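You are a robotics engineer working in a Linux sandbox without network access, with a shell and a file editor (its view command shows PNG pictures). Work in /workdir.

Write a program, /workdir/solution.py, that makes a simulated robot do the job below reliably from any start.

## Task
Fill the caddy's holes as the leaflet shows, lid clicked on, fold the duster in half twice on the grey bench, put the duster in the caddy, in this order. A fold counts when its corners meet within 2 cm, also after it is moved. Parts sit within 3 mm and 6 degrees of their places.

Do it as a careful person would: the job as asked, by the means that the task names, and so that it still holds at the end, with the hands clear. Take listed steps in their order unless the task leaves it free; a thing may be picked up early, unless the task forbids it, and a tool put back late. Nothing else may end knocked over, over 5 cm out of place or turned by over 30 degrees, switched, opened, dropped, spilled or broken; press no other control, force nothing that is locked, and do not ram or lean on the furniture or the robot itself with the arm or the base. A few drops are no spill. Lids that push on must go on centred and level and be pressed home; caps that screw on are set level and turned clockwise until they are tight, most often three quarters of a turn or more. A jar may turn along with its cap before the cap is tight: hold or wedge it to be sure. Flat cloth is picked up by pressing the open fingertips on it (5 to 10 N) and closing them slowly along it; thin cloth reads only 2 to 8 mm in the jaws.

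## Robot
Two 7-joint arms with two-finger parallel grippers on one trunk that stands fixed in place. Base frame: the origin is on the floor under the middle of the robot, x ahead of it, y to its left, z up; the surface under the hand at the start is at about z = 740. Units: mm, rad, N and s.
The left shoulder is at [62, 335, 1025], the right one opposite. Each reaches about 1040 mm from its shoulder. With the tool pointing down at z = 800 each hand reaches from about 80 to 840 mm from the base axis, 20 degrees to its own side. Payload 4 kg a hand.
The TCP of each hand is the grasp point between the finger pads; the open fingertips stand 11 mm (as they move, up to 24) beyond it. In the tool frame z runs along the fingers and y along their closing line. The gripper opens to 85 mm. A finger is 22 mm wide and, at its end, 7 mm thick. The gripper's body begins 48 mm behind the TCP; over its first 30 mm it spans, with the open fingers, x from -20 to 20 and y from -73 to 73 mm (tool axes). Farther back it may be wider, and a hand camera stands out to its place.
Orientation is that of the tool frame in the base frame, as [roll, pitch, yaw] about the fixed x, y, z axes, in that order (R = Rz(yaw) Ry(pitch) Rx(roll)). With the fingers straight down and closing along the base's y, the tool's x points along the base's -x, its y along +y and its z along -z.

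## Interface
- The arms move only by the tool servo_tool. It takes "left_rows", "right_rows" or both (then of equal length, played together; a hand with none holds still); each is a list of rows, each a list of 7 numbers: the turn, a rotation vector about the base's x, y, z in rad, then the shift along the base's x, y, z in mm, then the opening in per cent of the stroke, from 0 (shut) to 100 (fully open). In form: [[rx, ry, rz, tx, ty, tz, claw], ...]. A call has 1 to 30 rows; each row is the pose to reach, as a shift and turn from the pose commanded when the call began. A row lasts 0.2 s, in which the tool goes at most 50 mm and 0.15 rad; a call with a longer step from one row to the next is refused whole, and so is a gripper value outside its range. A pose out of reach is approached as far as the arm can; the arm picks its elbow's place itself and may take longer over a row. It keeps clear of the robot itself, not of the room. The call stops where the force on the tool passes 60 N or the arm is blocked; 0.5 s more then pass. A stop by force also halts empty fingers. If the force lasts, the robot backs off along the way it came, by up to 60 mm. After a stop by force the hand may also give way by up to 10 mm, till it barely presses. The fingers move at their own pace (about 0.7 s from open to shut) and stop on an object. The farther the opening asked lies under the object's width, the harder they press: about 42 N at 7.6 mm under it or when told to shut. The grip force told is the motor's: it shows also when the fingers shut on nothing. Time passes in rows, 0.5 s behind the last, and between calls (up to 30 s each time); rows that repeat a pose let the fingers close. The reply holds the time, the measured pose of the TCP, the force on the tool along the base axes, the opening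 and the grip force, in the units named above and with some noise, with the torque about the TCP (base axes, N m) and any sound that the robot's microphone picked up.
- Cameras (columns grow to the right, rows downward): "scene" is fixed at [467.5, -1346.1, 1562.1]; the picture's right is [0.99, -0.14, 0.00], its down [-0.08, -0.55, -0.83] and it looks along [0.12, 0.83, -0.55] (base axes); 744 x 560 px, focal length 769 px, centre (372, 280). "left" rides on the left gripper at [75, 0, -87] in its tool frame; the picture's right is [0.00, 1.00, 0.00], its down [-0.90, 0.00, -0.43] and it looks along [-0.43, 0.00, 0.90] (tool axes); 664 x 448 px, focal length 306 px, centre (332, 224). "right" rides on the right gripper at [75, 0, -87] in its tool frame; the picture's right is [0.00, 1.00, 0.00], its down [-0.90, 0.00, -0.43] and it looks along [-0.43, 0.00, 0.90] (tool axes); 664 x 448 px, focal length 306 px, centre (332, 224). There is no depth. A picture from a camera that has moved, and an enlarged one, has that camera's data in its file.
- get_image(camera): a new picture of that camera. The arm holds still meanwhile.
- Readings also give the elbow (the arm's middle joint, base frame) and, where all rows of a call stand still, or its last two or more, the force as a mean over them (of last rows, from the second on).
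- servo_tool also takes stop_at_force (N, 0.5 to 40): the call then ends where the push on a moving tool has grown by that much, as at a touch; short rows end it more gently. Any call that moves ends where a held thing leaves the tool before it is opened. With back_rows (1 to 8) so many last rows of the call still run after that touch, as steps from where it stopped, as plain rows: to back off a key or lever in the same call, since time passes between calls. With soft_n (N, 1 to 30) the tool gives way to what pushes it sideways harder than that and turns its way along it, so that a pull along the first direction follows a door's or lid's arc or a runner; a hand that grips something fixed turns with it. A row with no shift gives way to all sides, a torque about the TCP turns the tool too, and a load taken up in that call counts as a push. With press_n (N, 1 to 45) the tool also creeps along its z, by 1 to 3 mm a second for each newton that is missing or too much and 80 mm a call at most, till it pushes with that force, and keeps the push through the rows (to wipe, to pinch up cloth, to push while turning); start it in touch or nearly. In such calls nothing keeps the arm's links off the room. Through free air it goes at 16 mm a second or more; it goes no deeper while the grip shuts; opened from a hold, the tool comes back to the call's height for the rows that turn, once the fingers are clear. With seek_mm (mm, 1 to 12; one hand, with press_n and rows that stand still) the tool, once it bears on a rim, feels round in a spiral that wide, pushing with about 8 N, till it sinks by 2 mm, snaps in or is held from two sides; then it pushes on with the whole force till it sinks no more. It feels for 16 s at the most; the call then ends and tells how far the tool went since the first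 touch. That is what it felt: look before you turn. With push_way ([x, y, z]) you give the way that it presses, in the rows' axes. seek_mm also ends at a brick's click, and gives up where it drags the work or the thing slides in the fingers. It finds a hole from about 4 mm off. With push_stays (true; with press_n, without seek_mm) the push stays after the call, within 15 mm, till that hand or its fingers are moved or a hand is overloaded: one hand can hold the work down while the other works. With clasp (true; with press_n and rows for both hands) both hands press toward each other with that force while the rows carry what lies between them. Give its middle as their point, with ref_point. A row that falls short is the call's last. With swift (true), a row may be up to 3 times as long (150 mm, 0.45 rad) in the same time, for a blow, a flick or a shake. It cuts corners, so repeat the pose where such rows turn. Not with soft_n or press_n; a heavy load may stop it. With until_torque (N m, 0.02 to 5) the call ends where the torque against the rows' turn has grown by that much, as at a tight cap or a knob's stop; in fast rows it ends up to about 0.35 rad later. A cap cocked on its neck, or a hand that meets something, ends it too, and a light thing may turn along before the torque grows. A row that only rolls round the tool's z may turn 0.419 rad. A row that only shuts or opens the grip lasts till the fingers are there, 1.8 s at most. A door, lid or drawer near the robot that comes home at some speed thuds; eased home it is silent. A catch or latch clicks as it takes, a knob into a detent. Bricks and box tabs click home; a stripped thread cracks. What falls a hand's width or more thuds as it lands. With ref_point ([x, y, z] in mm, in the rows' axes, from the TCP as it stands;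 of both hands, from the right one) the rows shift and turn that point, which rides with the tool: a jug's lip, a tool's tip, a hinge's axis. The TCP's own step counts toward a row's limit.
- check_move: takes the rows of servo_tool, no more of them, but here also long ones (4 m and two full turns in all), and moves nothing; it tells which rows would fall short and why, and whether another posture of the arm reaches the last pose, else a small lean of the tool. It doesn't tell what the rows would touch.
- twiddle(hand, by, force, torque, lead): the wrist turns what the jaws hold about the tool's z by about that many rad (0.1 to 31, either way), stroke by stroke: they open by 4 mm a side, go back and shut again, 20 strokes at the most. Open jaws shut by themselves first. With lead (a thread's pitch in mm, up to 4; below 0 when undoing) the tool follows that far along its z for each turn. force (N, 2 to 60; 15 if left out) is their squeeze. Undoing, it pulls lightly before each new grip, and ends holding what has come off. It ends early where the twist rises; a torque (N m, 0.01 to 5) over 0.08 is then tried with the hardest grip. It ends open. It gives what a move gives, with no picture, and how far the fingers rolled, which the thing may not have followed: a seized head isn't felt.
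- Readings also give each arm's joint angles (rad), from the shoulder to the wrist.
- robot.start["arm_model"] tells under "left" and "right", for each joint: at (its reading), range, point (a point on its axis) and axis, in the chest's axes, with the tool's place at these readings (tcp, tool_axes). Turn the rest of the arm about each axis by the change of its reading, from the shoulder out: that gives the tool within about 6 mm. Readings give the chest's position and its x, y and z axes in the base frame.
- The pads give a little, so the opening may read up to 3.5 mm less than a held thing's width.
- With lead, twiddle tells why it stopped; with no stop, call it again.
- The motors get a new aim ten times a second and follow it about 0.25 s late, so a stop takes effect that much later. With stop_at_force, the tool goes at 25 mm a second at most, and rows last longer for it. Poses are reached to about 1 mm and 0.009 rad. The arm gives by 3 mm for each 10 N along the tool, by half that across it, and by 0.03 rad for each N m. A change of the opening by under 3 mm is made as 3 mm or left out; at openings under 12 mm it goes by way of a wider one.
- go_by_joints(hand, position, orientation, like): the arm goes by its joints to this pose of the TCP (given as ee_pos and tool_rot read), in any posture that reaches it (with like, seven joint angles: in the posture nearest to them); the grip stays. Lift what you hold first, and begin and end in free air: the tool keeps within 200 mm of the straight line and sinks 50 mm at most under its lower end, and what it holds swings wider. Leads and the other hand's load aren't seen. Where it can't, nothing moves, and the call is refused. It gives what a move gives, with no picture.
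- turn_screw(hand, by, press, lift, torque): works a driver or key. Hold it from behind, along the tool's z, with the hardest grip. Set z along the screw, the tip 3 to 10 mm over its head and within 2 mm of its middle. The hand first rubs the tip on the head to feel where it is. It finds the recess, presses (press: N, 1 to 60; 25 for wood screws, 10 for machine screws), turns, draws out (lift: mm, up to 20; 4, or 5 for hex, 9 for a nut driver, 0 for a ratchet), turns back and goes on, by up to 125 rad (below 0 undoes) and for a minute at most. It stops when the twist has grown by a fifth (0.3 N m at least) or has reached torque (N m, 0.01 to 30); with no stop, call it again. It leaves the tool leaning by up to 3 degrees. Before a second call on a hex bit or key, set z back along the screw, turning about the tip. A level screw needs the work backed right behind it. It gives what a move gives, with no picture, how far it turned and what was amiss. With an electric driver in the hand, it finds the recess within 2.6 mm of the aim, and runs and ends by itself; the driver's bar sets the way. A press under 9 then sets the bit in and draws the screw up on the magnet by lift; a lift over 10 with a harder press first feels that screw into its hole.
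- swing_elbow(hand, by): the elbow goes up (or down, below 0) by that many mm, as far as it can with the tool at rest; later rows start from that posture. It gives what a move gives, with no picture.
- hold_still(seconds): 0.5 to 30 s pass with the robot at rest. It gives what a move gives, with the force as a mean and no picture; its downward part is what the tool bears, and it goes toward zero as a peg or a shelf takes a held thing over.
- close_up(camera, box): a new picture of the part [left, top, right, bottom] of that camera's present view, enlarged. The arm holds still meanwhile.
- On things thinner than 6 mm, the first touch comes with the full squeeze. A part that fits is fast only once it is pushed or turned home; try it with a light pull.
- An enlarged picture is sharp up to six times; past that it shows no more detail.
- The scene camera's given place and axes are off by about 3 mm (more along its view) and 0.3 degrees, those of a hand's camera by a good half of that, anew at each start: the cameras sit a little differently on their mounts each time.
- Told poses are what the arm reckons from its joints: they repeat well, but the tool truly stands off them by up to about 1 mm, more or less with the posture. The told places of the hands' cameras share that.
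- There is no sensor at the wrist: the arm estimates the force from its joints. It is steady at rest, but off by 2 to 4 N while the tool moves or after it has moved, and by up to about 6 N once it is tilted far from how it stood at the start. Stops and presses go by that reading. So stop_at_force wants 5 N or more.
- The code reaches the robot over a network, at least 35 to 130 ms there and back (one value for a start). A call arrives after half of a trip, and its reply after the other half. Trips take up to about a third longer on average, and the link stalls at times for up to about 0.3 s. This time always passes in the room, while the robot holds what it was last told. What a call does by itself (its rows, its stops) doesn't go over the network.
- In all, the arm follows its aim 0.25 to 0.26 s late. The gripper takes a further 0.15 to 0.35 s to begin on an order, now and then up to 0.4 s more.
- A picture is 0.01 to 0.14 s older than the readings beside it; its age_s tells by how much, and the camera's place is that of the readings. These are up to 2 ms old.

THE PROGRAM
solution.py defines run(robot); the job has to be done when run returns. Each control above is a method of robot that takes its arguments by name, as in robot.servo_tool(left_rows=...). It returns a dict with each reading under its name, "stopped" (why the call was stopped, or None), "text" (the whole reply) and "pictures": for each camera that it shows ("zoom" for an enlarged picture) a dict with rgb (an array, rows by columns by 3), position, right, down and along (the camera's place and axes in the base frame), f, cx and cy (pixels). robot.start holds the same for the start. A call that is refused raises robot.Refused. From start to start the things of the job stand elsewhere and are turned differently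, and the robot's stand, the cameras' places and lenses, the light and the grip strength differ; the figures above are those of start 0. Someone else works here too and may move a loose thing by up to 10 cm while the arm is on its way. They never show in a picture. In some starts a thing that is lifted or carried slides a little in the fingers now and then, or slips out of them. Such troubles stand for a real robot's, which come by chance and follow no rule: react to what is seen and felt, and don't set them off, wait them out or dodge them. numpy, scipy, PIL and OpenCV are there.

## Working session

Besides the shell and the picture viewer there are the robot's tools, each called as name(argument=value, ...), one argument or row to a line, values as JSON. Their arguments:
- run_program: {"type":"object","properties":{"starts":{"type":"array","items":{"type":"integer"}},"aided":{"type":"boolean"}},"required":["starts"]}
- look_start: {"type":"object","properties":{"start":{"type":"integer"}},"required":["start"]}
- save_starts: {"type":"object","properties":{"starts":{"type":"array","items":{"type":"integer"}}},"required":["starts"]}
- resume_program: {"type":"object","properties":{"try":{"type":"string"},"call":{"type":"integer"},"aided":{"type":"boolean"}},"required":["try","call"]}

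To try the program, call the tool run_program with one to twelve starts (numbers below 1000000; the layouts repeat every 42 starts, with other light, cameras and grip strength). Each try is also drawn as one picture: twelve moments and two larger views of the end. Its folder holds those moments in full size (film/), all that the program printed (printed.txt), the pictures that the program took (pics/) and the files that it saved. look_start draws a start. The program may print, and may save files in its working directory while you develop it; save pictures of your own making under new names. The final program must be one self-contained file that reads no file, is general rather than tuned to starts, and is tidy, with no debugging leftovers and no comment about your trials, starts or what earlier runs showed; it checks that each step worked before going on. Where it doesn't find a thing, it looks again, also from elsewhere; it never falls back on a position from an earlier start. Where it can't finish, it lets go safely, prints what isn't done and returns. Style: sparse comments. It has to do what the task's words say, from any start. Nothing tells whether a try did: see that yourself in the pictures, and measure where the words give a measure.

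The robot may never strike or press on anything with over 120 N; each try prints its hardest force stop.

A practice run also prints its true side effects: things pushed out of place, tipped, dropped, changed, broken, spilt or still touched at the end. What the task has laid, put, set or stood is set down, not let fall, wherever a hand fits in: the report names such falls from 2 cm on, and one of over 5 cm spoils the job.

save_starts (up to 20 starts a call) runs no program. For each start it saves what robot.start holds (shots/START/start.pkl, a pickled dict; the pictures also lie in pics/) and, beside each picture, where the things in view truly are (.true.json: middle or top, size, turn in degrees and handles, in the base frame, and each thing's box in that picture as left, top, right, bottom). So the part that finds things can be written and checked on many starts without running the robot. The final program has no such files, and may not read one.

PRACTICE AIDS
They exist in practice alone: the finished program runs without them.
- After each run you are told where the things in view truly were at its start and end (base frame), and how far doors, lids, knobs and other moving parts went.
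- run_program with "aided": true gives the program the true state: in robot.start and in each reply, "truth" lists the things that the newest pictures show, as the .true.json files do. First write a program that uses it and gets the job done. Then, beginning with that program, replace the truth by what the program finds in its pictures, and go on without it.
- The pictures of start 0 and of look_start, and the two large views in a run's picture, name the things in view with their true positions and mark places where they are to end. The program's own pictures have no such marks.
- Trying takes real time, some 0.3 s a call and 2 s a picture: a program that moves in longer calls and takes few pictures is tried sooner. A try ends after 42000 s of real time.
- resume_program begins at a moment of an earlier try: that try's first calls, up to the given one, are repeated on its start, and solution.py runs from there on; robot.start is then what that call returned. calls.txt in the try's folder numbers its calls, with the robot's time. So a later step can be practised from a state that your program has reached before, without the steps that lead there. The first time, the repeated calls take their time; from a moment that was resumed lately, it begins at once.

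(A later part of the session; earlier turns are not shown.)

View /workdir/tmp/a.png

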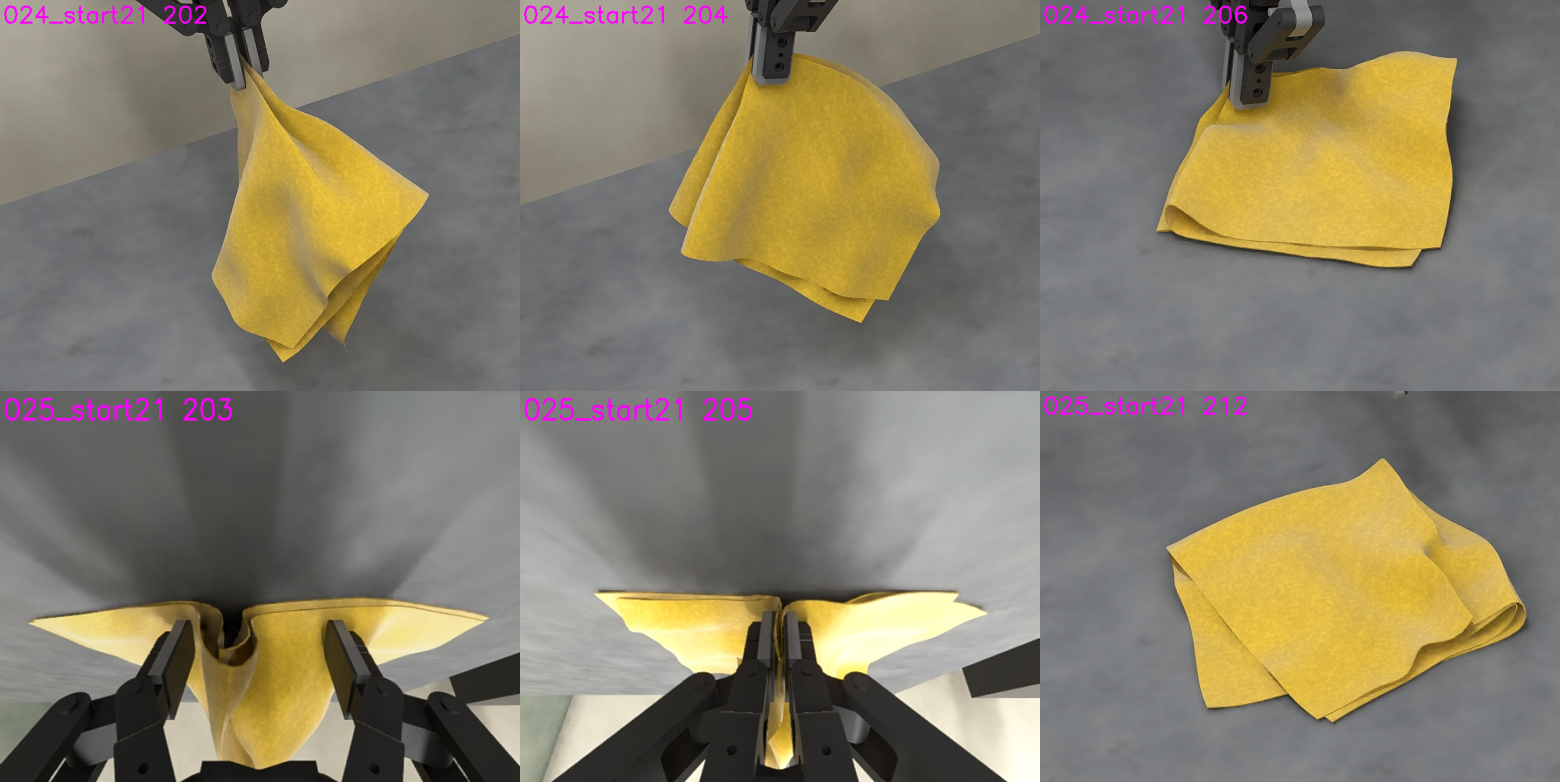

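```bash
cd /workdir && ls . src tmp runs | head -150 && wc -l src/*.py
```

```text
.:
dev
pics
runs
shots
solution.py
src
start0
tmp

runs:
002_start1
005_start1
006_start28
007_start12
007_start3
007_start30
007_start5
008_start30
008_start5
009_start30
009_start5
010_start1
010_start15
010_start19
010_start24
010_start3
010_start36
011_start21
011_start29
011_start5
012_start1
012_start15
012_start19
012_start2
012_start22
012_start24
012_start3
012_start9
013_start1
013_start15
013_start21
013_start22
013_start29
013_start3
013_start5
013_start9
014_start2
015_start21
015_start29
015_start3
015_start5
016_start29
017_start22
018_start10
018_start13
018_start16
018_start23
018_start30
018_start41
018_start5
018_start6
019_start12
019_start21
019_start23
019_start28
019_start4
019_start41
019_start5
019_start6
020_start12
020_start21
020_start23
020_start4
020_start41
020_start5
020_start6
020_start7
021_start21
022_start21
023_start21
024_start21
025_start21

src:
a_motion.py
b_vision.py
c_world.py
d_parts.py
e_outline.py
f_cloth.py
g_duster.py

tmp:
a.png
b.txt
exp
fit.py
kin.py
lay.py
layouts.pkl
m.png
m1.py
m2.png
m2.py
slides.pkl
stub_fill.py
stub_full.py
stub_stress.py
t.py
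t1.py
t2.py
t3.py
t4.py
t5.py
t6.py
t7.py
t8.py
tips.py
tips18.pkl
v.py
z.py
  290 src/a_motion.py
  374 src/b_vision.py
  369 src/c_world.py
  370 src/d_parts.py
   77 src/e_outline.py
  169 src/f_cloth.py
  193 src/g_duster.py
 1842 total
```

```bash
cd /workdir && cat src/a_motion.py src/f_cloth.py
```

```text
import collections
import contextlib
import copy
import itertools
import math

import cv2
import numpy as np
from scipy import ndimage, optimize
from scipy.spatial.transform import Rotation

HANDS = ("left", "right")
OTHER = {"left": "right", "right": "left"}
SIDE = {"left": 1.0, "right": -1.0}
SHOULDER = {"left": np.array([60.0, 330.0, 1025.0]), "right": np.array([60.0, -330.0, 1025.0])}
UPPER_ARM, FOREARM, WRIST_TO_TCP = 421.0, 314.5, 309.5
WRIST_REACH = 712.0
STROKE = 85.0
CAMERA_AT = np.array([75.0, 0.0, -87.3])
CAMERA_AXES = np.array([[0.0, 1.0, 0.0], [-0.9022, 0.0, -0.4313], [-0.4313, 0.0, 0.9022]]).T
BENCH_Z = 740.0
UP = np.array([0.0, 0.0, 1.0])


class Failed(Exception):
    """A step that did not work."""


def unit(v):
    v = np.asarray(v, float)
    return v / max(norm(v), 1e-9)


def norm(v):
    return math.hypot(*v)


def wrap(a, period=2 * math.pi):
    return (a + period / 2) % period - period / 2


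def at(xy, z):
    return np.array([xy[0], xy[1], z], float)


def way(angle):
    return np.array([math.cos(angle), math.sin(angle)])


def bearing(v):
    return math.atan2(v[1], v[0])


def across(v):
    return np.array([-v[1], v[0]])


def turn(vector):
    return Rotation.from_rotvec(vector).as_matrix()


def tool_axes(heading, pitch=0.0):
    """Fingers down with the camera towards heading; pitch swings the fingertips that way."""
    c, s, cp, sp = math.cos(heading), math.sin(heading), math.cos(pitch), math.sin(pitch)
    return np.array([[c * cp, s, c * sp], [s * cp, -c, s * sp], [sp, 0.0, -cp]])


def leaning(heading, lean):
    """Like tool_axes, with the fingertips swung along the level vector lean by its length."""
    return turn([lean[1], -lean[0], 0.0]) @ tool_axes(heading)


def split_axes(axes):
    """The heading and the lean of a tool orientation."""
    z = axes[:, 2]
    lean = unit(z[:2]) * math.atan2(norm(z[:2]), -z[2])
    return math.atan2(axes[1, 0] + axes[0, 1], axes[0, 0] - axes[1, 1]), lean


def wrist_of(hand, pos, axes):
    return np.asarray(pos) - WRIST_TO_TCP * axes[:, 2] - SHOULDER[hand]


def wrist_roll(hand, pos, axes):
    """How far the camera is turned from pointing away from the shoulder."""
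    return wrap(split_axes(axes)[0] - bearing(wrist_of(hand, pos, axes)))


def hinge(index, angle):
    """The turn of one joint: even joints roll about the link, odd ones bend it."""
    c, s = math.cos(angle), math.sin(angle)
    return np.array([[c, 0, s], [0, 1, 0], [-s, 0, c]] if index % 2 else [[c, -s, 0], [s, c, 0], [0, 0, 1]])


def senses(hand):
    return np.array([-SIDE[hand], 1, SIDE[hand], 1, SIDE[hand], 1, SIDE[hand]])


def chain(hand, joints):
    """The places and axes of an arm's joints, and the pose of its tool."""
    frame, point, points, axes = np.eye(3), SHOULDER[hand], [], []
    for index, (sense, length) in enumerate(zip(senses(hand), (0, 0, UPPER_ARM, 0, FOREARM, 0, WRIST_TO_TCP))):
        points.append(point)
        axes.append(sense * frame[:, 2 - index % 2])
        frame = frame @ hinge(index, sense * joints[index])
        point = point + length * frame[:, 2]
    return np.array(points), np.array(axes), point, frame * [-1, -1, 1]


def rehearse(hand, joints, poses):
    """The postures that an arm takes on its way through these closely spaced poses."""
    postures = []
    for pos, axes in poses:
        for _ in range(2):
            points, hinges, tcp, tool = chain(hand, joints)
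            jacobian = np.r_[np.cross(hinges, tcp - points).T / 1000, hinges.T]
            error = np.r_[(pos - tcp) / 1000, np.cross(tool.T, axes.T).sum(0) / 2]
            joints = joints + jacobian.T @ np.linalg.solve(jacobian @ jacobian.T + 1e-4 * np.eye(6), error)
        postures.append(joints)
    return postures


def plain_posture(hand, pos, axes):
    """The joint angles for a pose with the elbow straight up."""
    wrist = wrist_of(hand, pos, axes)
    span, rise = norm(wrist), math.atan2(wrist[2], norm(wrist[:2]))
    lift, dip = (math.acos(max(-1, min(1, (a * a + span * span - b * b) / (2 * a * span))))
                 for a, b in ((UPPER_ARM, FOREARM), (FOREARM, UPPER_ARM)))
    rest = (hinge(0, bearing(wrist)) @ hinge(1, math.pi / 2 - rise + dip)).T @ axes * [-1, -1, 1]
    return senses(hand) * [bearing(wrist), math.pi / 2 - rise - lift, 0, lift + dip, bearing(rest[:, 2]),
                           math.acos(max(-1, min(1, rest[2, 2]))), math.atan2(rest[2, 1], -rest[2, 0])]


def joint_strain(joints):
    """Zero for an easy posture, one or more near the end of a joint's range or with a joint stretched straight."""
    swing, shoulder, twist, elbow, spin, bend, roll = joints
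    return max(0.0, 1 + max((0.51 - elbow) / 0.53, (elbow - 2.42) / 0.17, (0.2 - bend) / 0.25, (bend - 1.96) / 0.2,
                            (abs(roll) - 2.6) / 0.7, (max(abs(spin), abs(twist), abs(swing) + 0.6) - 2.5) / 0.8))


def strain(hand, pos, axes):
    wrist, joints = wrist_of(hand, pos, axes), plain_posture(hand, pos, axes)
    return max(joint_strain(joints), 1 + (norm(wrist) - WRIST_REACH) / 70, 1 + (170 - norm(wrist[:2])) / 60,
               1 + (0.06 - joints[1]) / 0.15)


def fingertip(width):
    """How far the fingertips stand beyond the TCP at this opening."""
    return math.sqrt(57.15 ** 2 - (width / 2 - 4.9) ** 2) - 32.4


def eased(count):
    t = np.arange(1, count + 1) / count
    return 0.5 * t + 0.25 * (1 - np.cos(math.pi * t))


class Rig:
    """The robot's arms and cameras, in absolute poses and millimetres of opening."""

    def __init__(self, robot):
        self.robot = robot
        self.state = dict(robot.start)
        self.claw = {hand: STROKE for hand in HANDS}
        self.mount = {hand: np.zeros(3) for hand in HANDS}
        self.cast = {}
        self.lens = {}
        self.sounds = ""

    def call(self, name, **arguments):
        reply = getattr(self.robot, name)(**arguments)
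        self.state.update(reply)
        self.sounds += str(reply.get("heard", ""))
        return reply

    def pos(self, hand):
        return np.array(self.state[hand + "_ee_pos"], float)

    def axes(self, hand):
        return Rotation.from_euler("xyz", self.state[hand + "_tool_rot"]).as_matrix()

    def width(self, hand):
        return self.state[hand + "_width"]

    def force(self, hand):
        return np.array(self.state[hand + "_ft_force"], float)

    def joints(self, hand):
        return np.array(self.state[hand + "_joint angles"], float)

    def roll(self, hand):
        _, _, twist, _, spin, bend, roll = self.joints(hand)
        rough = -SIDE[hand] * (roll + spin * max(math.cos(bend), 0))
        return rough + wrap(wrist_roll(hand, self.pos(hand), self.axes(hand)) - rough)

    def play(self, tracks, **options):
        """Runs lists of (position, axes, opening), one for each hand, at five a second."""
        count = len(next(iter(tracks.values())))
        origin = {hand: (self.pos(hand), self.axes(hand)) for hand in tracks}
        for first in range(0, count, 30):
            rows = {}
            for hand, track in tracks.items():
                pos, axes = origin[hand]
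                part = track[first:first + 30]
                rows[hand + "_rows"] = [
                    [*map(float, Rotation.from_matrix(r @ axes.T).as_rotvec()), *map(float, p - pos),
                     float(np.clip(100 * w / STROKE, 0, 100))] for p, r, w in part]
                origin[hand] = part[-1][:2]
                self.claw[hand] = part[-1][2]
            reply = self.call("servo_tool", **rows, **options)
            if reply["stopped"]:
                break
        return reply

    def leg(self, hand, start, goal, roll):
        """The straight way between two poses that keeps the wrist in range, and its length in rows."""
        heading, lean = split_axes(start[1])
        goal_heading, goal_lean = split_axes(goal[1])
        swing = wrap(bearing(wrist_of(hand, *goal)) - bearing(wrist_of(hand, *start)))
        rough = wrist_roll(hand, *goal) - roll + swing
        spin = wrap(goal_heading - heading)
        if abs(spin) > 0.15:
            spin = rough + wrap(spin - rough)

        def pose(t):
            return start[0] + t * (goal[0] - start[0]), leaning(heading + t * spin, lean + t * (goal_lean - lean))
        return pose, norm(goal[0] - start[0]), abs(spin) + norm(goal_lean - lean)

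    def legs(self, hand, goals):
        start, roll = (self.pos(hand), self.axes(hand)), self.roll(hand)
        for pos, axes in goals:
            goal = start[0] if pos is None else np.asarray(pos, float), start[1] if axes is None else axes
            yield self.leg(hand, start, goal, roll)
            start, roll = goal, wrist_roll(hand, *goal) if axes is not None else roll

    def poses_along(self, hand, goals):
        return [pose(t) for pose, length, angle in self.legs(hand, goals)
                for t in np.linspace(0, 1, 2 + int(length / 20 + angle / 0.2))]

    def follow(self, routes, claws=None, speed=185.0, **options):
        """Takes the hands together through their lists of (position, axes); None keeps what a hand has."""
        tracks = {hand: [] for hand in routes}
        claws = {**self.claw, **{hand: w for hand, w in (claws or {}).items() if w is not None}}
        for legs in zip(*(self.legs(hand, goals) for hand, goals in routes.items())):
            count = max(math.ceil(max(length / (0.2 * speed), angle / 0.112, 1)) for _, length, angle in legs)
            for hand, (pose, _, _) in zip(routes, legs):
                tracks[hand] += [(*pose(t), claws[hand]) for t in eased(count)]
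        return self.play(tracks, **options)

    def move(self, hand, pos=None, axes=None, claw=None, **options):
        return self.follow({hand: [(pos, axes)]}, {hand: claw}, **options)

    def shift(self, hand, by, **options):
        return self.move(hand, self.pos(hand) + by, **options)

    def jaws(self, openings, rows=1, **options):
        """Takes the jaws of each hand to an opening, evenly over so many rows."""
        tracks = {hand: [(self.pos(hand), self.axes(hand), w)
                         for w in np.linspace(self.claw[hand], goal, rows + 1)[1:]]
                  for hand, goal in openings.items()}
        return self.play({hand: track + track[-1:] * 2 for hand, track in tracks.items()}, **options)

    def look(self, camera, box=None):
        if box is None:
            picture = self.call("get_image", camera=camera)["pictures"][camera]
        else:
            picture = self.call("close_up", camera=camera, box=[int(b) for b in box])["pictures"]["zoom"]
        return self.view_of(camera, picture)

    def peer(self, hand, point, radius):
        """An enlarged picture from a hand of what lies round a point."""
        local = CAMERA_AXES.T @ (self.axes(hand).T @ (point - self.pos(hand)) - CAMERA_AT)
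        lens = self.lens[hand]
        half = np.minimum(lens.size / lens.size[1] * max(radius * lens.f / local[2], 40), lens.size / 2)
        middle = np.clip(lens.f * local[:2] / local[2] + lens.centre, half, lens.size - half)
        return self.look(hand, [*(middle - half), *(middle + half)])

    def unwind(self, hand, pos, axes):
        """Goes to a pose by the joints, into the plain posture with the elbow up."""
        self.call("go_by_joints", hand=hand, position=[float(p) for p in pos], like=plain_posture(hand, pos, axes).tolist(),
                  orientation=[float(a) for a in Rotation.from_matrix(axes).as_euler("xyz")])

    def is_at(self, hand, pos, axes, within=6.0):
        return norm(self.pos(hand) - pos) < within and Rotation.from_matrix(self.axes(hand) @ axes.T).magnitude() < 0.05

    def view_of(self, camera, picture):
        view = View(picture, self.cast.get(camera))
        if camera in HANDS:
            view.ride(self.pos(camera), self.axes(camera), self.width(camera), self.mount[camera])
            self.lens.setdefault(camera, view)
        return view
DOWN = [0, 0, -1]
DRAG = 70.0
RNG = __import__('random').Random()


def tip_pose(tip, axes, width=2.0):
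    """The pose of a hand whose fingertips are at a point."""
    return tip - fingertip(width) * axes[:, 2] + (8 * abs(axes[2, 0]) + (width / 2 + 6) * abs(axes[2, 1])) * UP, axes


def gap(balls, others):
    return float((np.linalg.norm(balls[:, None, :3] - others[:, :3], axis=2) - others[:, 3] - balls[:, 3:]).min())


def posed_arm(hand, pos, axes, width, joints=None):
    joints = plain_posture(hand, pos, axes) if joints is None else joints
    return np.r_[placed(hand_balls(width), pos, axes), forearm_balls(hand, joints)]


def moved(spot, start, goal):
    """Where a spot (x, y, yaw) gets to as it rides with a frame from start to goal."""
    return at(out_of(goal, into(start, spot)), spot[2] + goal[2] - start[2])


def carrying(hand, spot, height, tilt=0.0):
    """The cost and the pose of the easy way nearest to a tilt to have the fingertips over a spot (x, y, heading)."""
    outward = unit(spot[:2] - SHOULDER[hand][:2])
    poses = [(abs(lean), tip_pose(at(spot, BENCH_Z + height), leaning(spot[2], tilt + lean * outward))) for lean in np.arange(-4, 12) / 10]
    return cheapest([(lean + 2 * strain(hand, *pose) ** 6, pose) for lean, pose in poses])


def splay(spots, hand, more):
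    """The lean that keeps a hand off the other one."""
    inward = spots.get(OTHER[hand], spots[hand])[:2] - spots[hand][:2]
    return unit(inward) * max(0.0, 240 - norm(inward)) / 420 + more * unit(unit(inward) - [0, SIDE[hand]])


class Hands:
    """Pinches cloth up, carries it and lets it go. A spot is x, y and the heading of a hand."""

    def __init__(self, place):
        self.place, self.rig = place, place.rig
        self.opening = 50.0

    def tip(self, hand):
        return self.rig.pos(hand) + fingertip(self.rig.width(hand)) * self.rig.axes(hand)[:, 2]

    def fault(self, routes, width):
        """By how much the arms would miss their room or their reach on these routes."""
        rig, tracks = self.rig, {hand: [] for hand in routes}
        for legs in zip(*(rig.legs(hand, goals) for hand, goals in routes.items())):
            count = max(2 + int(length / 35 + angle / 0.25) for _, length, angle in legs)
            for hand, (pose, _, _) in zip(routes, legs):
                tracks[hand] += map(pose, np.linspace(0, 1, count)[1:])
        arms, worst = {hand: itertools.repeat(self.place.arm_balls(hand)) for hand in HANDS}, 0.0
        for hand, poses in tracks.items():
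            postures = rehearse(hand, rig.joints(hand), poses)
            arms[hand] = [posed_arm(hand, *pose, width, joints) for pose, joints in zip(poses, postures)]
            worst = max(worst, 2 - self.place.clearance(np.concatenate(arms[hand])), 60 * (max(map(joint_strain, postures)) - 1.3))
            worst > 0 and width < 5 and note("FAULT", hand, self.place.clearance(np.concatenate(arms[hand])), max(postures, key=joint_strain), int(np.argmax(list(map(joint_strain, postures)))), len(postures))
        min(map(gap, arms["left"], arms["right"])) < 12 and width < 5 and note("FAULT gap", np.array(list(map(gap, arms["left"], arms["right"])))[::3])
        return max(worst, 12 - min(map(gap, arms["left"], arms["right"])))

    def go(self, poses, claw):
        """Brings empty hands to their poses, together if they can."""
        for hand in poses:
            self.place.straighten(hand, 25)
        routes = {hand: [pose] for hand, pose in poses.items()}
        if self.fault(routes, STROKE) <= 0:
            self.rig.follow(routes, dict.fromkeys(poses, claw))
        for hand in sorted(poses, key=lambda hand: -gap(posed_arm(hand, *poses[hand], claw), self.place.arm_balls(OTHER[hand]))):
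            if not self.rig.is_at(hand, *poses[hand]):
                self.place.travel(hand, *poses[hand], claw=claw)

    def stances(self, hand, spot):
        """The ways to set a hand's fingertips on a spot, as (cost, axes, balls)."""
        found = []
        for pitch in (0, 0.2, -0.2, 0.4, -0.4, 0.6, -0.6, 0.8):
            pos, axes = tip_pose(at(spot, BENCH_Z), tool_axes(spot[2], pitch), self.opening)
            effort = max(strain(hand, pos, axes), strain(hand, pos + 70 * UP, axes))
            if effort < 1:
                balls = posed_arm(hand, pos, axes, self.opening)
                room = self.place.clearance(balls)
                if room > 4:
                    found.append((1.5 * effort ** 2 + 2 * abs(pitch) + max(0, 15 - room) / 6, axes, balls))
        return found

    def plan(self, spots, ends):
        """The cost and the (spot, axes) of the best pinches at these spots, or half a turn from them, that can be taken to the ends."""
        choices = []
        for hand, spot in spots.items():
            choices.append([])
            for swing in ([0, 0, 0], [0, 0, math.pi]):
                later = carrying(hand, ends[hand] + swing, 0)[0]
                roll = wrap(spot[2] + swing[2] - bearing(spot[:2] - SHOULDER[hand][:2]))
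                last = roll + ends[hand][2] - spot[2] - wrap(bearing(ends[hand] - SHOULDER[hand]) - bearing(spot - SHOULDER[hand]))
                if later < 2.5 and abs(last) < 2.5:
                    later += 0.2 * (abs(roll) + abs(last))
                    choices[-1] += [(cost + later, spot + swing, *rest) for cost, *rest in self.stances(hand, spot + swing)]
        for chosen in sorted(itertools.product(*choices), key=lambda some: sum(option[0] for option in some)):
            if len(chosen) == 1 or gap(chosen[0][3], chosen[1][3]) > 28:
                return sum(option[0] for option in chosen), {hand: option[1:3] for hand, option in zip(spots, chosen)}
        return math.inf, None

    def over(self, plan, height):
        return {hand: tip_pose(at(spot, BENCH_Z + height), axes, self.opening) for hand, (spot, axes) in plan.items()}

    def touch(self, plan, force):
        rig = self.rig
        self.go({**PARK, **self.over(plan, 70)}, self.opening)
        for height, speed in ((7, 80), (1, 14)):
            rig.follow({hand: [pose] for hand, pose in self.over(plan, height).items()}, speed=speed)
        rig.jaws(dict.fromkeys(plan, self.opening), 1, press_n=force, push_way=DOWN)

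    def stroke(self, shifts, opening, rows, **options):
        """Moves the fingertips evenly along the bench while the jaws go to an opening."""
        rig = self.rig
        rig.play({hand: [(rig.pos(hand) + t * at(shift, 0), rig.axes(hand), rig.claw[hand] + t * (opening - rig.claw[hand]))
                         for t in np.minimum(np.arange(1, rows + 2) / rows, 1)] for hand, shift in shifts.items()}, **options)

    def lift(self, hands, by=70, speed=120):
        self.rig.follow({hand: [(self.rig.pos(hand) + by * UP, None)] for hand in hands}, speed=speed)

    def pinch(self, plan):
        rig = self.rig
        force = RNG.choice([6, 10])
        self.touch(plan, force)
        rig.jaws(dict.fromkeys(plan, 0), 12, press_n=force, push_way=DOWN)
        before = [rig.width(h) for h in plan]
        self.lift(plan, 20, 50)
        note("pinched", self.opening, force, before, [rig.width(h) for h in plan], [round(float(rig.axes(h)[2, 0]), 1) for h in plan])
        self.check_hold(plan)

    def check_hold(self, hands):
        if min(map(self.rig.width, hands)) < 0.5:
            raise Failed("the duster is not in the jaws")

    def sweep(self, stops, speed=130, **options):
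        """Carries the cloth through stops, each a height and the spots of the holding hands."""
        for more in (0, 0.15, 0.3, 0.5):
            routes = {hand: [carrying(hand, spots[hand], height, splay(spots, hand, more))[1] for height, spots in stops] for hand in stops[0][1]}
            if self.fault(routes, 2) <= 10 * more:
                break
        else:
            raise Failed("the arms have no room to carry the duster")
        self.rig.follow(routes, speed=speed, **options)
        self.check_hold(routes)
        if not options and not all(self.rig.is_at(hand, *poses[-1], 12) for hand, poses in routes.items()):
            raise Failed("the hands did not reach their places")

    def tension(self):
        return (self.rig.force("left") - self.rig.force("right")) @ unit(self.tip("right") - self.tip("left")) / 2

    def let_go(self, middle):
        """Sets down whatever the hands hold of the duster round a place."""
        rig = self.rig
        shut = [hand for hand in HANDS if rig.claw[hand] < 5]
        full = [hand for hand in shut if rig.width(hand) > 0.5]
        held = np.mean([self.tip(hand) for hand in full], 0) if full else at(middle, BENCH_Z)
        if held[2] > BENCH_Z + 60:
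            for share, height in ((1, 25), (0.6, 60), (0.3, 60), (1, 200)):
                spots = {hand: at(self.tip(hand)[:2] + share * (middle - held[:2]), split_axes(rig.axes(hand))[0]) for hand in shut}
                routes = {hand: [carrying(hand, spots[hand], h)[1] for h in (held[2] - BENCH_Z, height)] for hand in shut}
                if self.fault(routes, 50) <= 8:
                    rig.follow(routes, speed=120)
                    break
        if shut:
            rig.jaws(dict.fromkeys(shut, 50), 3)
        rig.follow({hand: [(at(rig.pos(hand), max(rig.pos(hand)[2], 870)), None)] for hand in HANDS})
```

```bash
cd /workdir && cat src/e_outline.py src/g_duster.py
```

```text
CLOTH = 312.0
CLOTH_Z = BENCH_Z + 1.5
Tip = collections.namedtuple("Tip", "point outward angle doubt index")


class Outline:
    """The duster's outline on the bench: anticlockwise points 2 mm apart round what all views show as yellow."""

    def __init__(self, views, middle, z=CLOTH_Z):
        steps = np.arange(-380, 380.0)
        places = at(middle, z) + np.dstack([*np.meshgrid(steps, steps), np.zeros((len(steps),) * 2)])
        pixels = [view.project(places).astype(np.float32) for view in views]
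        seen = np.array([cv2.remap(view.open, p, None, cv2.INTER_LINEAR) > 0.99 for view, p in zip(views, pixels)])
        self.masks = [view.yellow().astype(np.float32) for view in views]
        yellow = np.array([cv2.remap(mask, p, None, cv2.INTER_LINEAR) for mask, p in zip(self.masks, pixels)])
        cover = cv2.GaussianBlur(np.where(seen, yellow, 1).min(0) * seen.any(0), (0, 0), 1.5) > 0.5
        contours = cv2.findContours(cover.astype(np.uint8), cv2.RETR_EXTERNAL, cv2.CHAIN_APPROX_NONE)[0]
        if not contours or max(map(cv2.contourArea, contours)) < 3000:
            raise Failed("the duster is not in sight")
        columns, rows = max(contours, key=cv2.contourArea)[::-1, 0].T
        self.views = views
        self.whole = ndimage.minimum_filter(seen.any(0), 9, mode="constant")[rows, columns].all()
        rough = ndimage.gaussian_filter1d(places[rows, columns, :2], 1.5, axis=0, mode="wrap")
        run = np.r_[0, np.cumsum(np.linalg.norm(np.diff(rough, axis=0), axis=1))]
        self.points = np.stack([np.interp(np.arange(0, run[-1], 2), run, axis) for axis in rough.T], 1)
        moments = cv2.moments(self.points.astype(np.float32))
        self.area = moments["m00"]
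        self.middle = np.array([moments["m10"], moments["m01"]]) / self.area

    def arm(self, index, first, last):
        """A point, the direction and the roughness of the stretch from first to last millimetre after a point."""
        some = self.points.take(index + np.arange(first // 2, last // 2, np.sign(last - first)), 0, mode="wrap")
        _, spread, directions = np.linalg.svd(some - some.mean(0), full_matrices=False)
        return some.mean(0), directions[0] * np.sign(directions[0] @ (some[-1] - some[0])), spread[1] / math.sqrt(len(some))

    def tip(self, index):
        """A point of the outline, with the doubt that it is a flat corner: about 1 for a sure one, 3 for an even chance."""
        point, angles = self.points[index], []
        for reach in (100, 44):
            (_, back, rough), (_, ahead, rougher) = self.arm(index, -4, -reach), self.arm(index, 4, reach)
            angles.append(((bearing(back) - bearing(ahead)) % (2 * math.pi), max(rough, rougher)))
        (wide, roughness), (angle, _) = angles
        outward = bearing(-back - ahead)
        near = self.points.take(index + np.arange(-30, 31), 0, mode="wrap")
        fringe = near[:, None] - across(np.gradient(near, axis=0).T).T[:, None] * np.arange(0.5, 8, 0.5)[:, None]
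        fringe = np.dstack([fringe, np.full(fringe.shape[:2], CLOTH_Z)])
        spill = sum(sample(mask, view.project(fringe)).sum(1).mean() for mask, view in zip(self.masks, self.views))
        fan = [at(point - r * way(outward + a * angle), CLOTH_Z) for r in range(14, 60, 4) for a in np.linspace(-0.35, 0.35, 7)]
        shading = np.mean([sample(cv2.GaussianBlur(view.tones[..., 2], (0, 0), 1.2), view.project(fan)).std() for view in self.views])
        doubt = 0.8 * abs(wide - math.pi / 2) + 0.3 * abs(angle - math.pi / 2) + 0.2 * roughness + 0.25 * spill + 9 * min(shading, 0.2)
        return Tip(point, outward, angle, doubt, index)

    def tips(self):
        before, after = (np.roll(self.points, k, 0) - self.points for k in (9, -9))
        angles = (np.arctan2(*before.T[::-1]) - np.arctan2(*after.T[::-1])) % (2 * math.pi)
        return [self.tip(i) for i in np.flatnonzero((angles < 2.5) & (angles == ndimage.minimum_filter1d(angles, 21, mode="wrap")))]

    def flat_half(self):
        """The frame of the middle line, if the duster lies flat from one of its edges to beyond that line."""
        best = 1.0, None
        for first, second in itertools.permutations([tip for tip in self.tips() if tip.doubt < 2.6], 2):
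            side = norm(second.point - first.point)
            edge = at((first.point + second.point) / 2, bearing(second.point - first.point) + math.pi / 2)
            u, v = into(edge, self.points)
            if abs(side - CLOTH) < 14 and u.min() > -8 and self.area > 0.78 * CLOTH ** 2:
                hem, flanks = u[(np.abs(v) < side / 2 - 12) & (u < 100)], np.abs(v[(u > 15) & (u < 205)]) - side / 2
                note("half", side, np.abs(hem).max(), np.abs(flanks).max())
                fault = max(np.abs(hem).max() / 7, np.abs(flanks).max() / 11)
                best = cheapest([best, (fault, at(out_of(edge, (CLOTH / 2 + hem.mean(), 0)), edge[2]))])
        return best[1]

    def box(self, yaw):
        """The frame, turned nearly by yaw, and the size of the tightest rectangle."""
        yaw += wrap(math.radians(cv2.minAreaRect(self.points.astype(np.float32))[2]) - yaw, math.pi / 2)
        local = np.array(into(np.array([0, 0, yaw]), self.points))
        note("box", np.ptp(local, axis=1), self.area / np.ptp(local, axis=1).prod())
        return at(out_of(np.array([0, 0, yaw]), (local.min(1) + local.max(1)) / 2), yaw), np.ptp(local, axis=1)
HALF = CLOTH / 2


class Duster:
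    """Spreads the duster, folds it and puts it away. An edge or a corner is a frame whose yaw points off the cloth."""

    def __init__(self, place):
        self.place, self.rig, self.hands = place, place.rig, Hands(place)
        self.middle = place.heap.mean(0)
        self.tried, self.released = [], []
        reaches = [(hand, (u, 125 * SIDE[hand])) for hand in HANDS for u in (-125, 125)]
        self.square = self.best_frame(HALF, HALF, reaches, np.arange(-0.6, 0.61, 0.15))[1]

    def best_frame(self, depth, width, wrists, yaws):
        """The cost and the frame of the place where a rectangle has the most room and the wrists get to their points best."""
        place = self.place
        frames = lattice(np.arange(280, 860, 12), np.arange(-420, 620, 16), yaws)

        def spots(point):
            c, s = np.cos(frames[:, 2]), np.sin(frames[:, 2])
            return frames[:, :2] + np.c_[c * point[0] - s * point[1], s * point[0] + c * point[1]]
        cost = 0.5 * (frames[:, 2] - np.median(yaws)) ** 2
        for more, wanted, scale in ((0, 45, 16), (50, 20, 40)):
            points = lattice(np.linspace(-depth - more, depth + more, 5), np.linspace(-width, width, 5))
            cost += (np.maximum(wanted - np.min([place.room_on_bench(spots(p)) for p in points], 0), 0) / scale) ** 2
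        for hand, point in wrists:
            far = np.linalg.norm(spots(point) - SHOULDER[hand][:2], axis=1)
            cost += (np.maximum(far - 640, 0) / 60) ** 2 + (np.maximum(380 - far, 0) / 60) ** 2 + far / 3000
        return cost.min(), frames[np.argmin(cost)]

    def lookout(self, hand, point):
        options = []
        for back, height in itertools.product(np.arange(-120, 500, 40), (440, 380)):
            camera = at(point + [-30, 170 * SIDE[hand]], BENCH_Z + height)
            camera[:2] -= back * unit((camera - SHOULDER[hand])[:2])
            sight = unit(at(point, BENCH_Z) - camera)
            axes = turn(np.cross(-UP, sight)) @ tool_axes(bearing(camera - SHOULDER[hand]) / 2, 0.2)
            pos = camera - axes @ CAMERA_AT
            options.append((abs(back) / 100 - height / 100 + 30 * max(strain(hand, pos, axes) - 0.7, 0), pos, axes))
        return cheapest(options)[1:]

    def look(self, z=CLOTH_Z):
        for _ in range(3):
            aim = self.middle
            self.hands.go({hand: self.lookout(hand, aim) for hand in HANDS}, STROKE)
            outline = Outline([self.place.picture(hand) for hand in HANDS], aim, z)
            self.middle = outline.middle
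            if outline.whole and norm(outline.middle - aim) < 70 or norm(outline.middle - aim) < 20:
                break
        note("", *[self.rig.peer(h, at(self.middle, z), np.linalg.norm(outline.points - self.middle, axis=1).max()) and "" for h in HANDS])
        cnote(self, "LOOK area %.2f" % (outline.area / CLOTH ** 2))
        return outline

    def corner_spot(self, tip, edge):
        side = math.copysign(math.pi / 4, wrap(tip.outward - edge))
        return at(tip.point - (self.hands.opening / 2 + 8) * way(tip.outward - side) - 22 * way(tip.outward + side), tip.outward + side)

    def doubt(self, tip):
        return tip.doubt + 0.7 * sum(norm(tip.point - spot) < 25 for spot in self.tried)

    def edge_passes(self, outline, tips):
        """Ways to take the duster by what may be neighbouring corners and lay it out, as (cost, tips, spots, start, goal)."""
        for first, second in itertools.permutations(tips, 2):
            chord = norm(second.point - first.point)
            start = at((first.point + second.point) / 2, bearing(second.point - first.point) - math.pi / 2)
            beyond = into(start, outline.points)[0]
            if chord > 160 and beyond.max() < 30 - beyond.min():
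                skew = abs(wrap(first.outward - start[2] + math.pi / 4)) + abs(wrap(second.outward - start[2] - math.pi / 4))
                again = all(any(norm(tip.point - spot) < 80 for spot in self.released) for tip in (first, second))
                cost = self.doubt(first) + self.doubt(second) + 0.4 * skew + max(0, 280 - chord) / 22 + beyond.max() / 50
                cost += 2.5 * (chord > CLOTH + 15) + 3 * again
                for hands, yaw in ((HANDS[::-1], self.square[2]), (HANDS, self.square[2] + math.pi)):
                    swing = wrap(yaw - start[2])
                    spots = {hand: self.corner_spot(tip, start[2]) for hand, tip in zip(hands, (first, second))}
                    if abs(swing) < 1.9:
                        goal = at(self.square[:2] + (HALF - 45) * way(yaw), start[2] + swing)
                        yield cost + 0.1 * swing ** 2, (first, second), spots, start, goal

    def choose(self, passes):
        """The cheapest of these passes that the hands can make, with its plan in place of its spots."""
        best = (math.inf,)
        for cost, held, spots, start, goal in sorted(passes, key=lambda option: option[0]):
            if cost < best[0]:
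                effort, plan = self.hands.plan(spots, {hand: moved(spot, start, goal) for hand, spot in spots.items()})
                best = cheapest([best, (cost + 0.25 * effort, held, plan, start, goal)])
        if best[0] == math.inf:
            raise Failed("no hand gets at the duster")
        note("PASS", "".join(h[0] for h in best[2]), best[0], [tipinfo(self.rig, t) for t in best[1]], "|", best[3], best[4])
        return best[1:]

    def trail(self, plan, start, goal, length, drag, slack):
        """Lifts the pinched duster clear, takes up the slack between the hands and trails it onto the bench."""
        hands, spots = self.hands, {hand: spot.copy() for hand, (spot, _) in plan.items()}
        length += np.mean([into(start, spot)[0] for spot in spots.values()]) - hands.opening / 2

        def stop(frame, height, back=0.0):
            frame = frame - at(back * way(frame[2]), 0)
            return height, {hand: moved(spot, start, frame) for hand, spot in spots.items()}

        def set_span(span):
            line = spots["left"][:2] - spots["right"][:2]
            for hand in HANDS:
                spots[hand][:2] += SIDE[hand] * (span - norm(line)) / 2 * unit(line)
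        first, top = goal - at((length + drag) * way(goal[2]), 0), length + 35
        above = at((start[:2] + self.middle) / 2, start[2])
        hands.sweep([stop(above + t * (first - above), h * top) for t, h in ((0, 0.6), (0.33, 1), (0.67, 1), (1, 1))])
        span = norm(hands.tip("left") - hands.tip("right"))
        widest = span + slack
        for _ in range(5):
            if span < widest - 5 and hands.tension() < 2.6:
                set_span(min(widest, span + 70))
                hands.sweep([stop(first, top)], 20, stop_at_force=6)
                span = norm(hands.tip("left") - hands.tip("right"))
                note("span", span, hands.tension())
        set_span(span - 2 * max(0, hands.tension() - 2.5))
        cnote(self, "hang")
        low = 0.14 * length
        hands.sweep([stop(first, length + 8), stop(goal, length - low, length - low + 0.3 * drag), stop(goal, 20, 22), stop(goal, 4)], 100)
        cnote(self, "laid")

    def lay_out(self, outline):
        """Takes the duster up by the likeliest corners and lays it out again."""
        hands = self.hands
        hands.opening = RNG.choice([58, 68])
        held, plan, start, goal = self.choose(self.edge_passes(outline, outline.tips()))
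        self.tried = self.tried[-3:] + [tip.point for tip in held]
        hands.pinch(plan)
        self.released = []
        self.trail(plan, start, goal, CLOTH, DRAG, 1.3 * CLOTH - norm(held[0].point - held[1].point))
        self.middle = goal[:2] - (HALF - 45) * way(goal[2])
        self.released = [hands.tip(hand)[:2] for hand in HANDS]
        onward = {hand: (hands.opening / 2 + 4) * way(goal[2]) for hand in plan}
        hands.stroke(onward, min(STROKE, hands.opening + 6), 9, press_n=5, push_way=DOWN)
        hands.lift(plan)

    def spread(self):
        """Lays the duster out until more than half of it lies flat, and returns the frame of its middle line."""
        for attempt in range(8):
            try:
                outline = self.look()
                line = outline.flat_half()
                if line is not None:
                    return line
                self.lay_out(outline)
            except Failed as trouble:
                note("TROUBLE", trouble)
                self.hands.let_go(self.square[:2])
        raise Failed("the duster could not be spread")

    def fold(self, line, width):
        """Takes the duster up along a middle line of this half width and lays it down doubled."""
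        hands, passes, grip = self.hands, [], width - 24
        hands.opening = RNG.choice([60, 72])
        for side in (1, -1) if width > 100 else (0,):
            wrists = [(hand, (u, 150 * SIDE[hand])) for hand in HANDS for u in (-50, 50)]
            wrists += [(hand, (150 * side * SIDE[hand], 0)) for hand in HANDS]
            cost, frame = self.best_frame(HALF / 2, width, wrists, 1.45 * side + np.arange(-0.36, 0.37, 0.12))
            for start, onward in itertools.product((line, line + [0, 0, math.pi]), (1, -1)):
                spots = {hand: at(out_of(start, (0, onward * grip * SIDE[hand])), start[2] + math.pi / 2) for hand in HANDS}
                swing = wrap(bearing(onward * way(frame[2])) - start[2])
                goal = at(out_of(frame, (onward * (HALF / 2 - 35), 0)), start[2] + swing)
                if abs(swing) < 2:
                    passes.append((cost + 0.3 * swing ** 2, (), spots, start, goal))
        _, plan, start, goal = self.choose(passes)
        hands.pinch(plan)
        self.trail(plan, start, goal, HALF, 45, 0)
        zoom_scene(self.rig, at(goal, 760), 150)
        self.rig.jaws(dict.fromkeys(HANDS, 14), 1)
        self.rig.follow({hand: [(self.rig.pos(hand) + at(u * way(goal[2]), z), None) for u, z in ((10, 14), (50, 14), (55, 70))] for hand in HANDS},
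                        dict.fromkeys(HANDS, 30), 60)
        self.middle = goal[:2] - (HALF / 2 - 35) * way(goal[2])
        outline = self.look(CLOTH_Z + 3)
        zoom_scene(self.rig, at(self.middle, 750), 120)
        return outline.box(goal[2])

    def stow(self, packet):
        hands, place = self.hands, self.place
        hands.opening = RNG.choice([60, 80])
        passes, tray = [], out_of(place.caddy, TRAY_MIDDLE[:2])
        for hand, k, j in itertools.product(HANDS, (0, 1), range(4)):
            swing = wrap(place.caddy[2] + j * math.pi / 2 - packet[2])
            passes.append((0.2 * swing ** 2, (), {hand: packet + [0, 0, k * math.pi / 2]}, packet, at(tray, packet[2] + swing)))
        _, plan, start, goal = self.choose(passes)
        hands.pinch(plan)
        hand, (spot, _) = next(iter(plan.items()))
        hands.sweep([(130, {hand: moved(spot, start, start + t * (goal - start))}) for t in np.linspace(0, 1, 4)])
        cnote(self, "hang")
        zoom_scene(self.rig, at(goal, 830), 120)
        hands.sweep([(12, {hand: moved(spot, start, goal)})], 60)
        cnote(self, "laid")
        hands.stroke({hand: np.zeros(2)}, hands.opening, 9, press_n=4, push_way=DOWN)
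        hands.lift(plan)
        self.middle = tray
```

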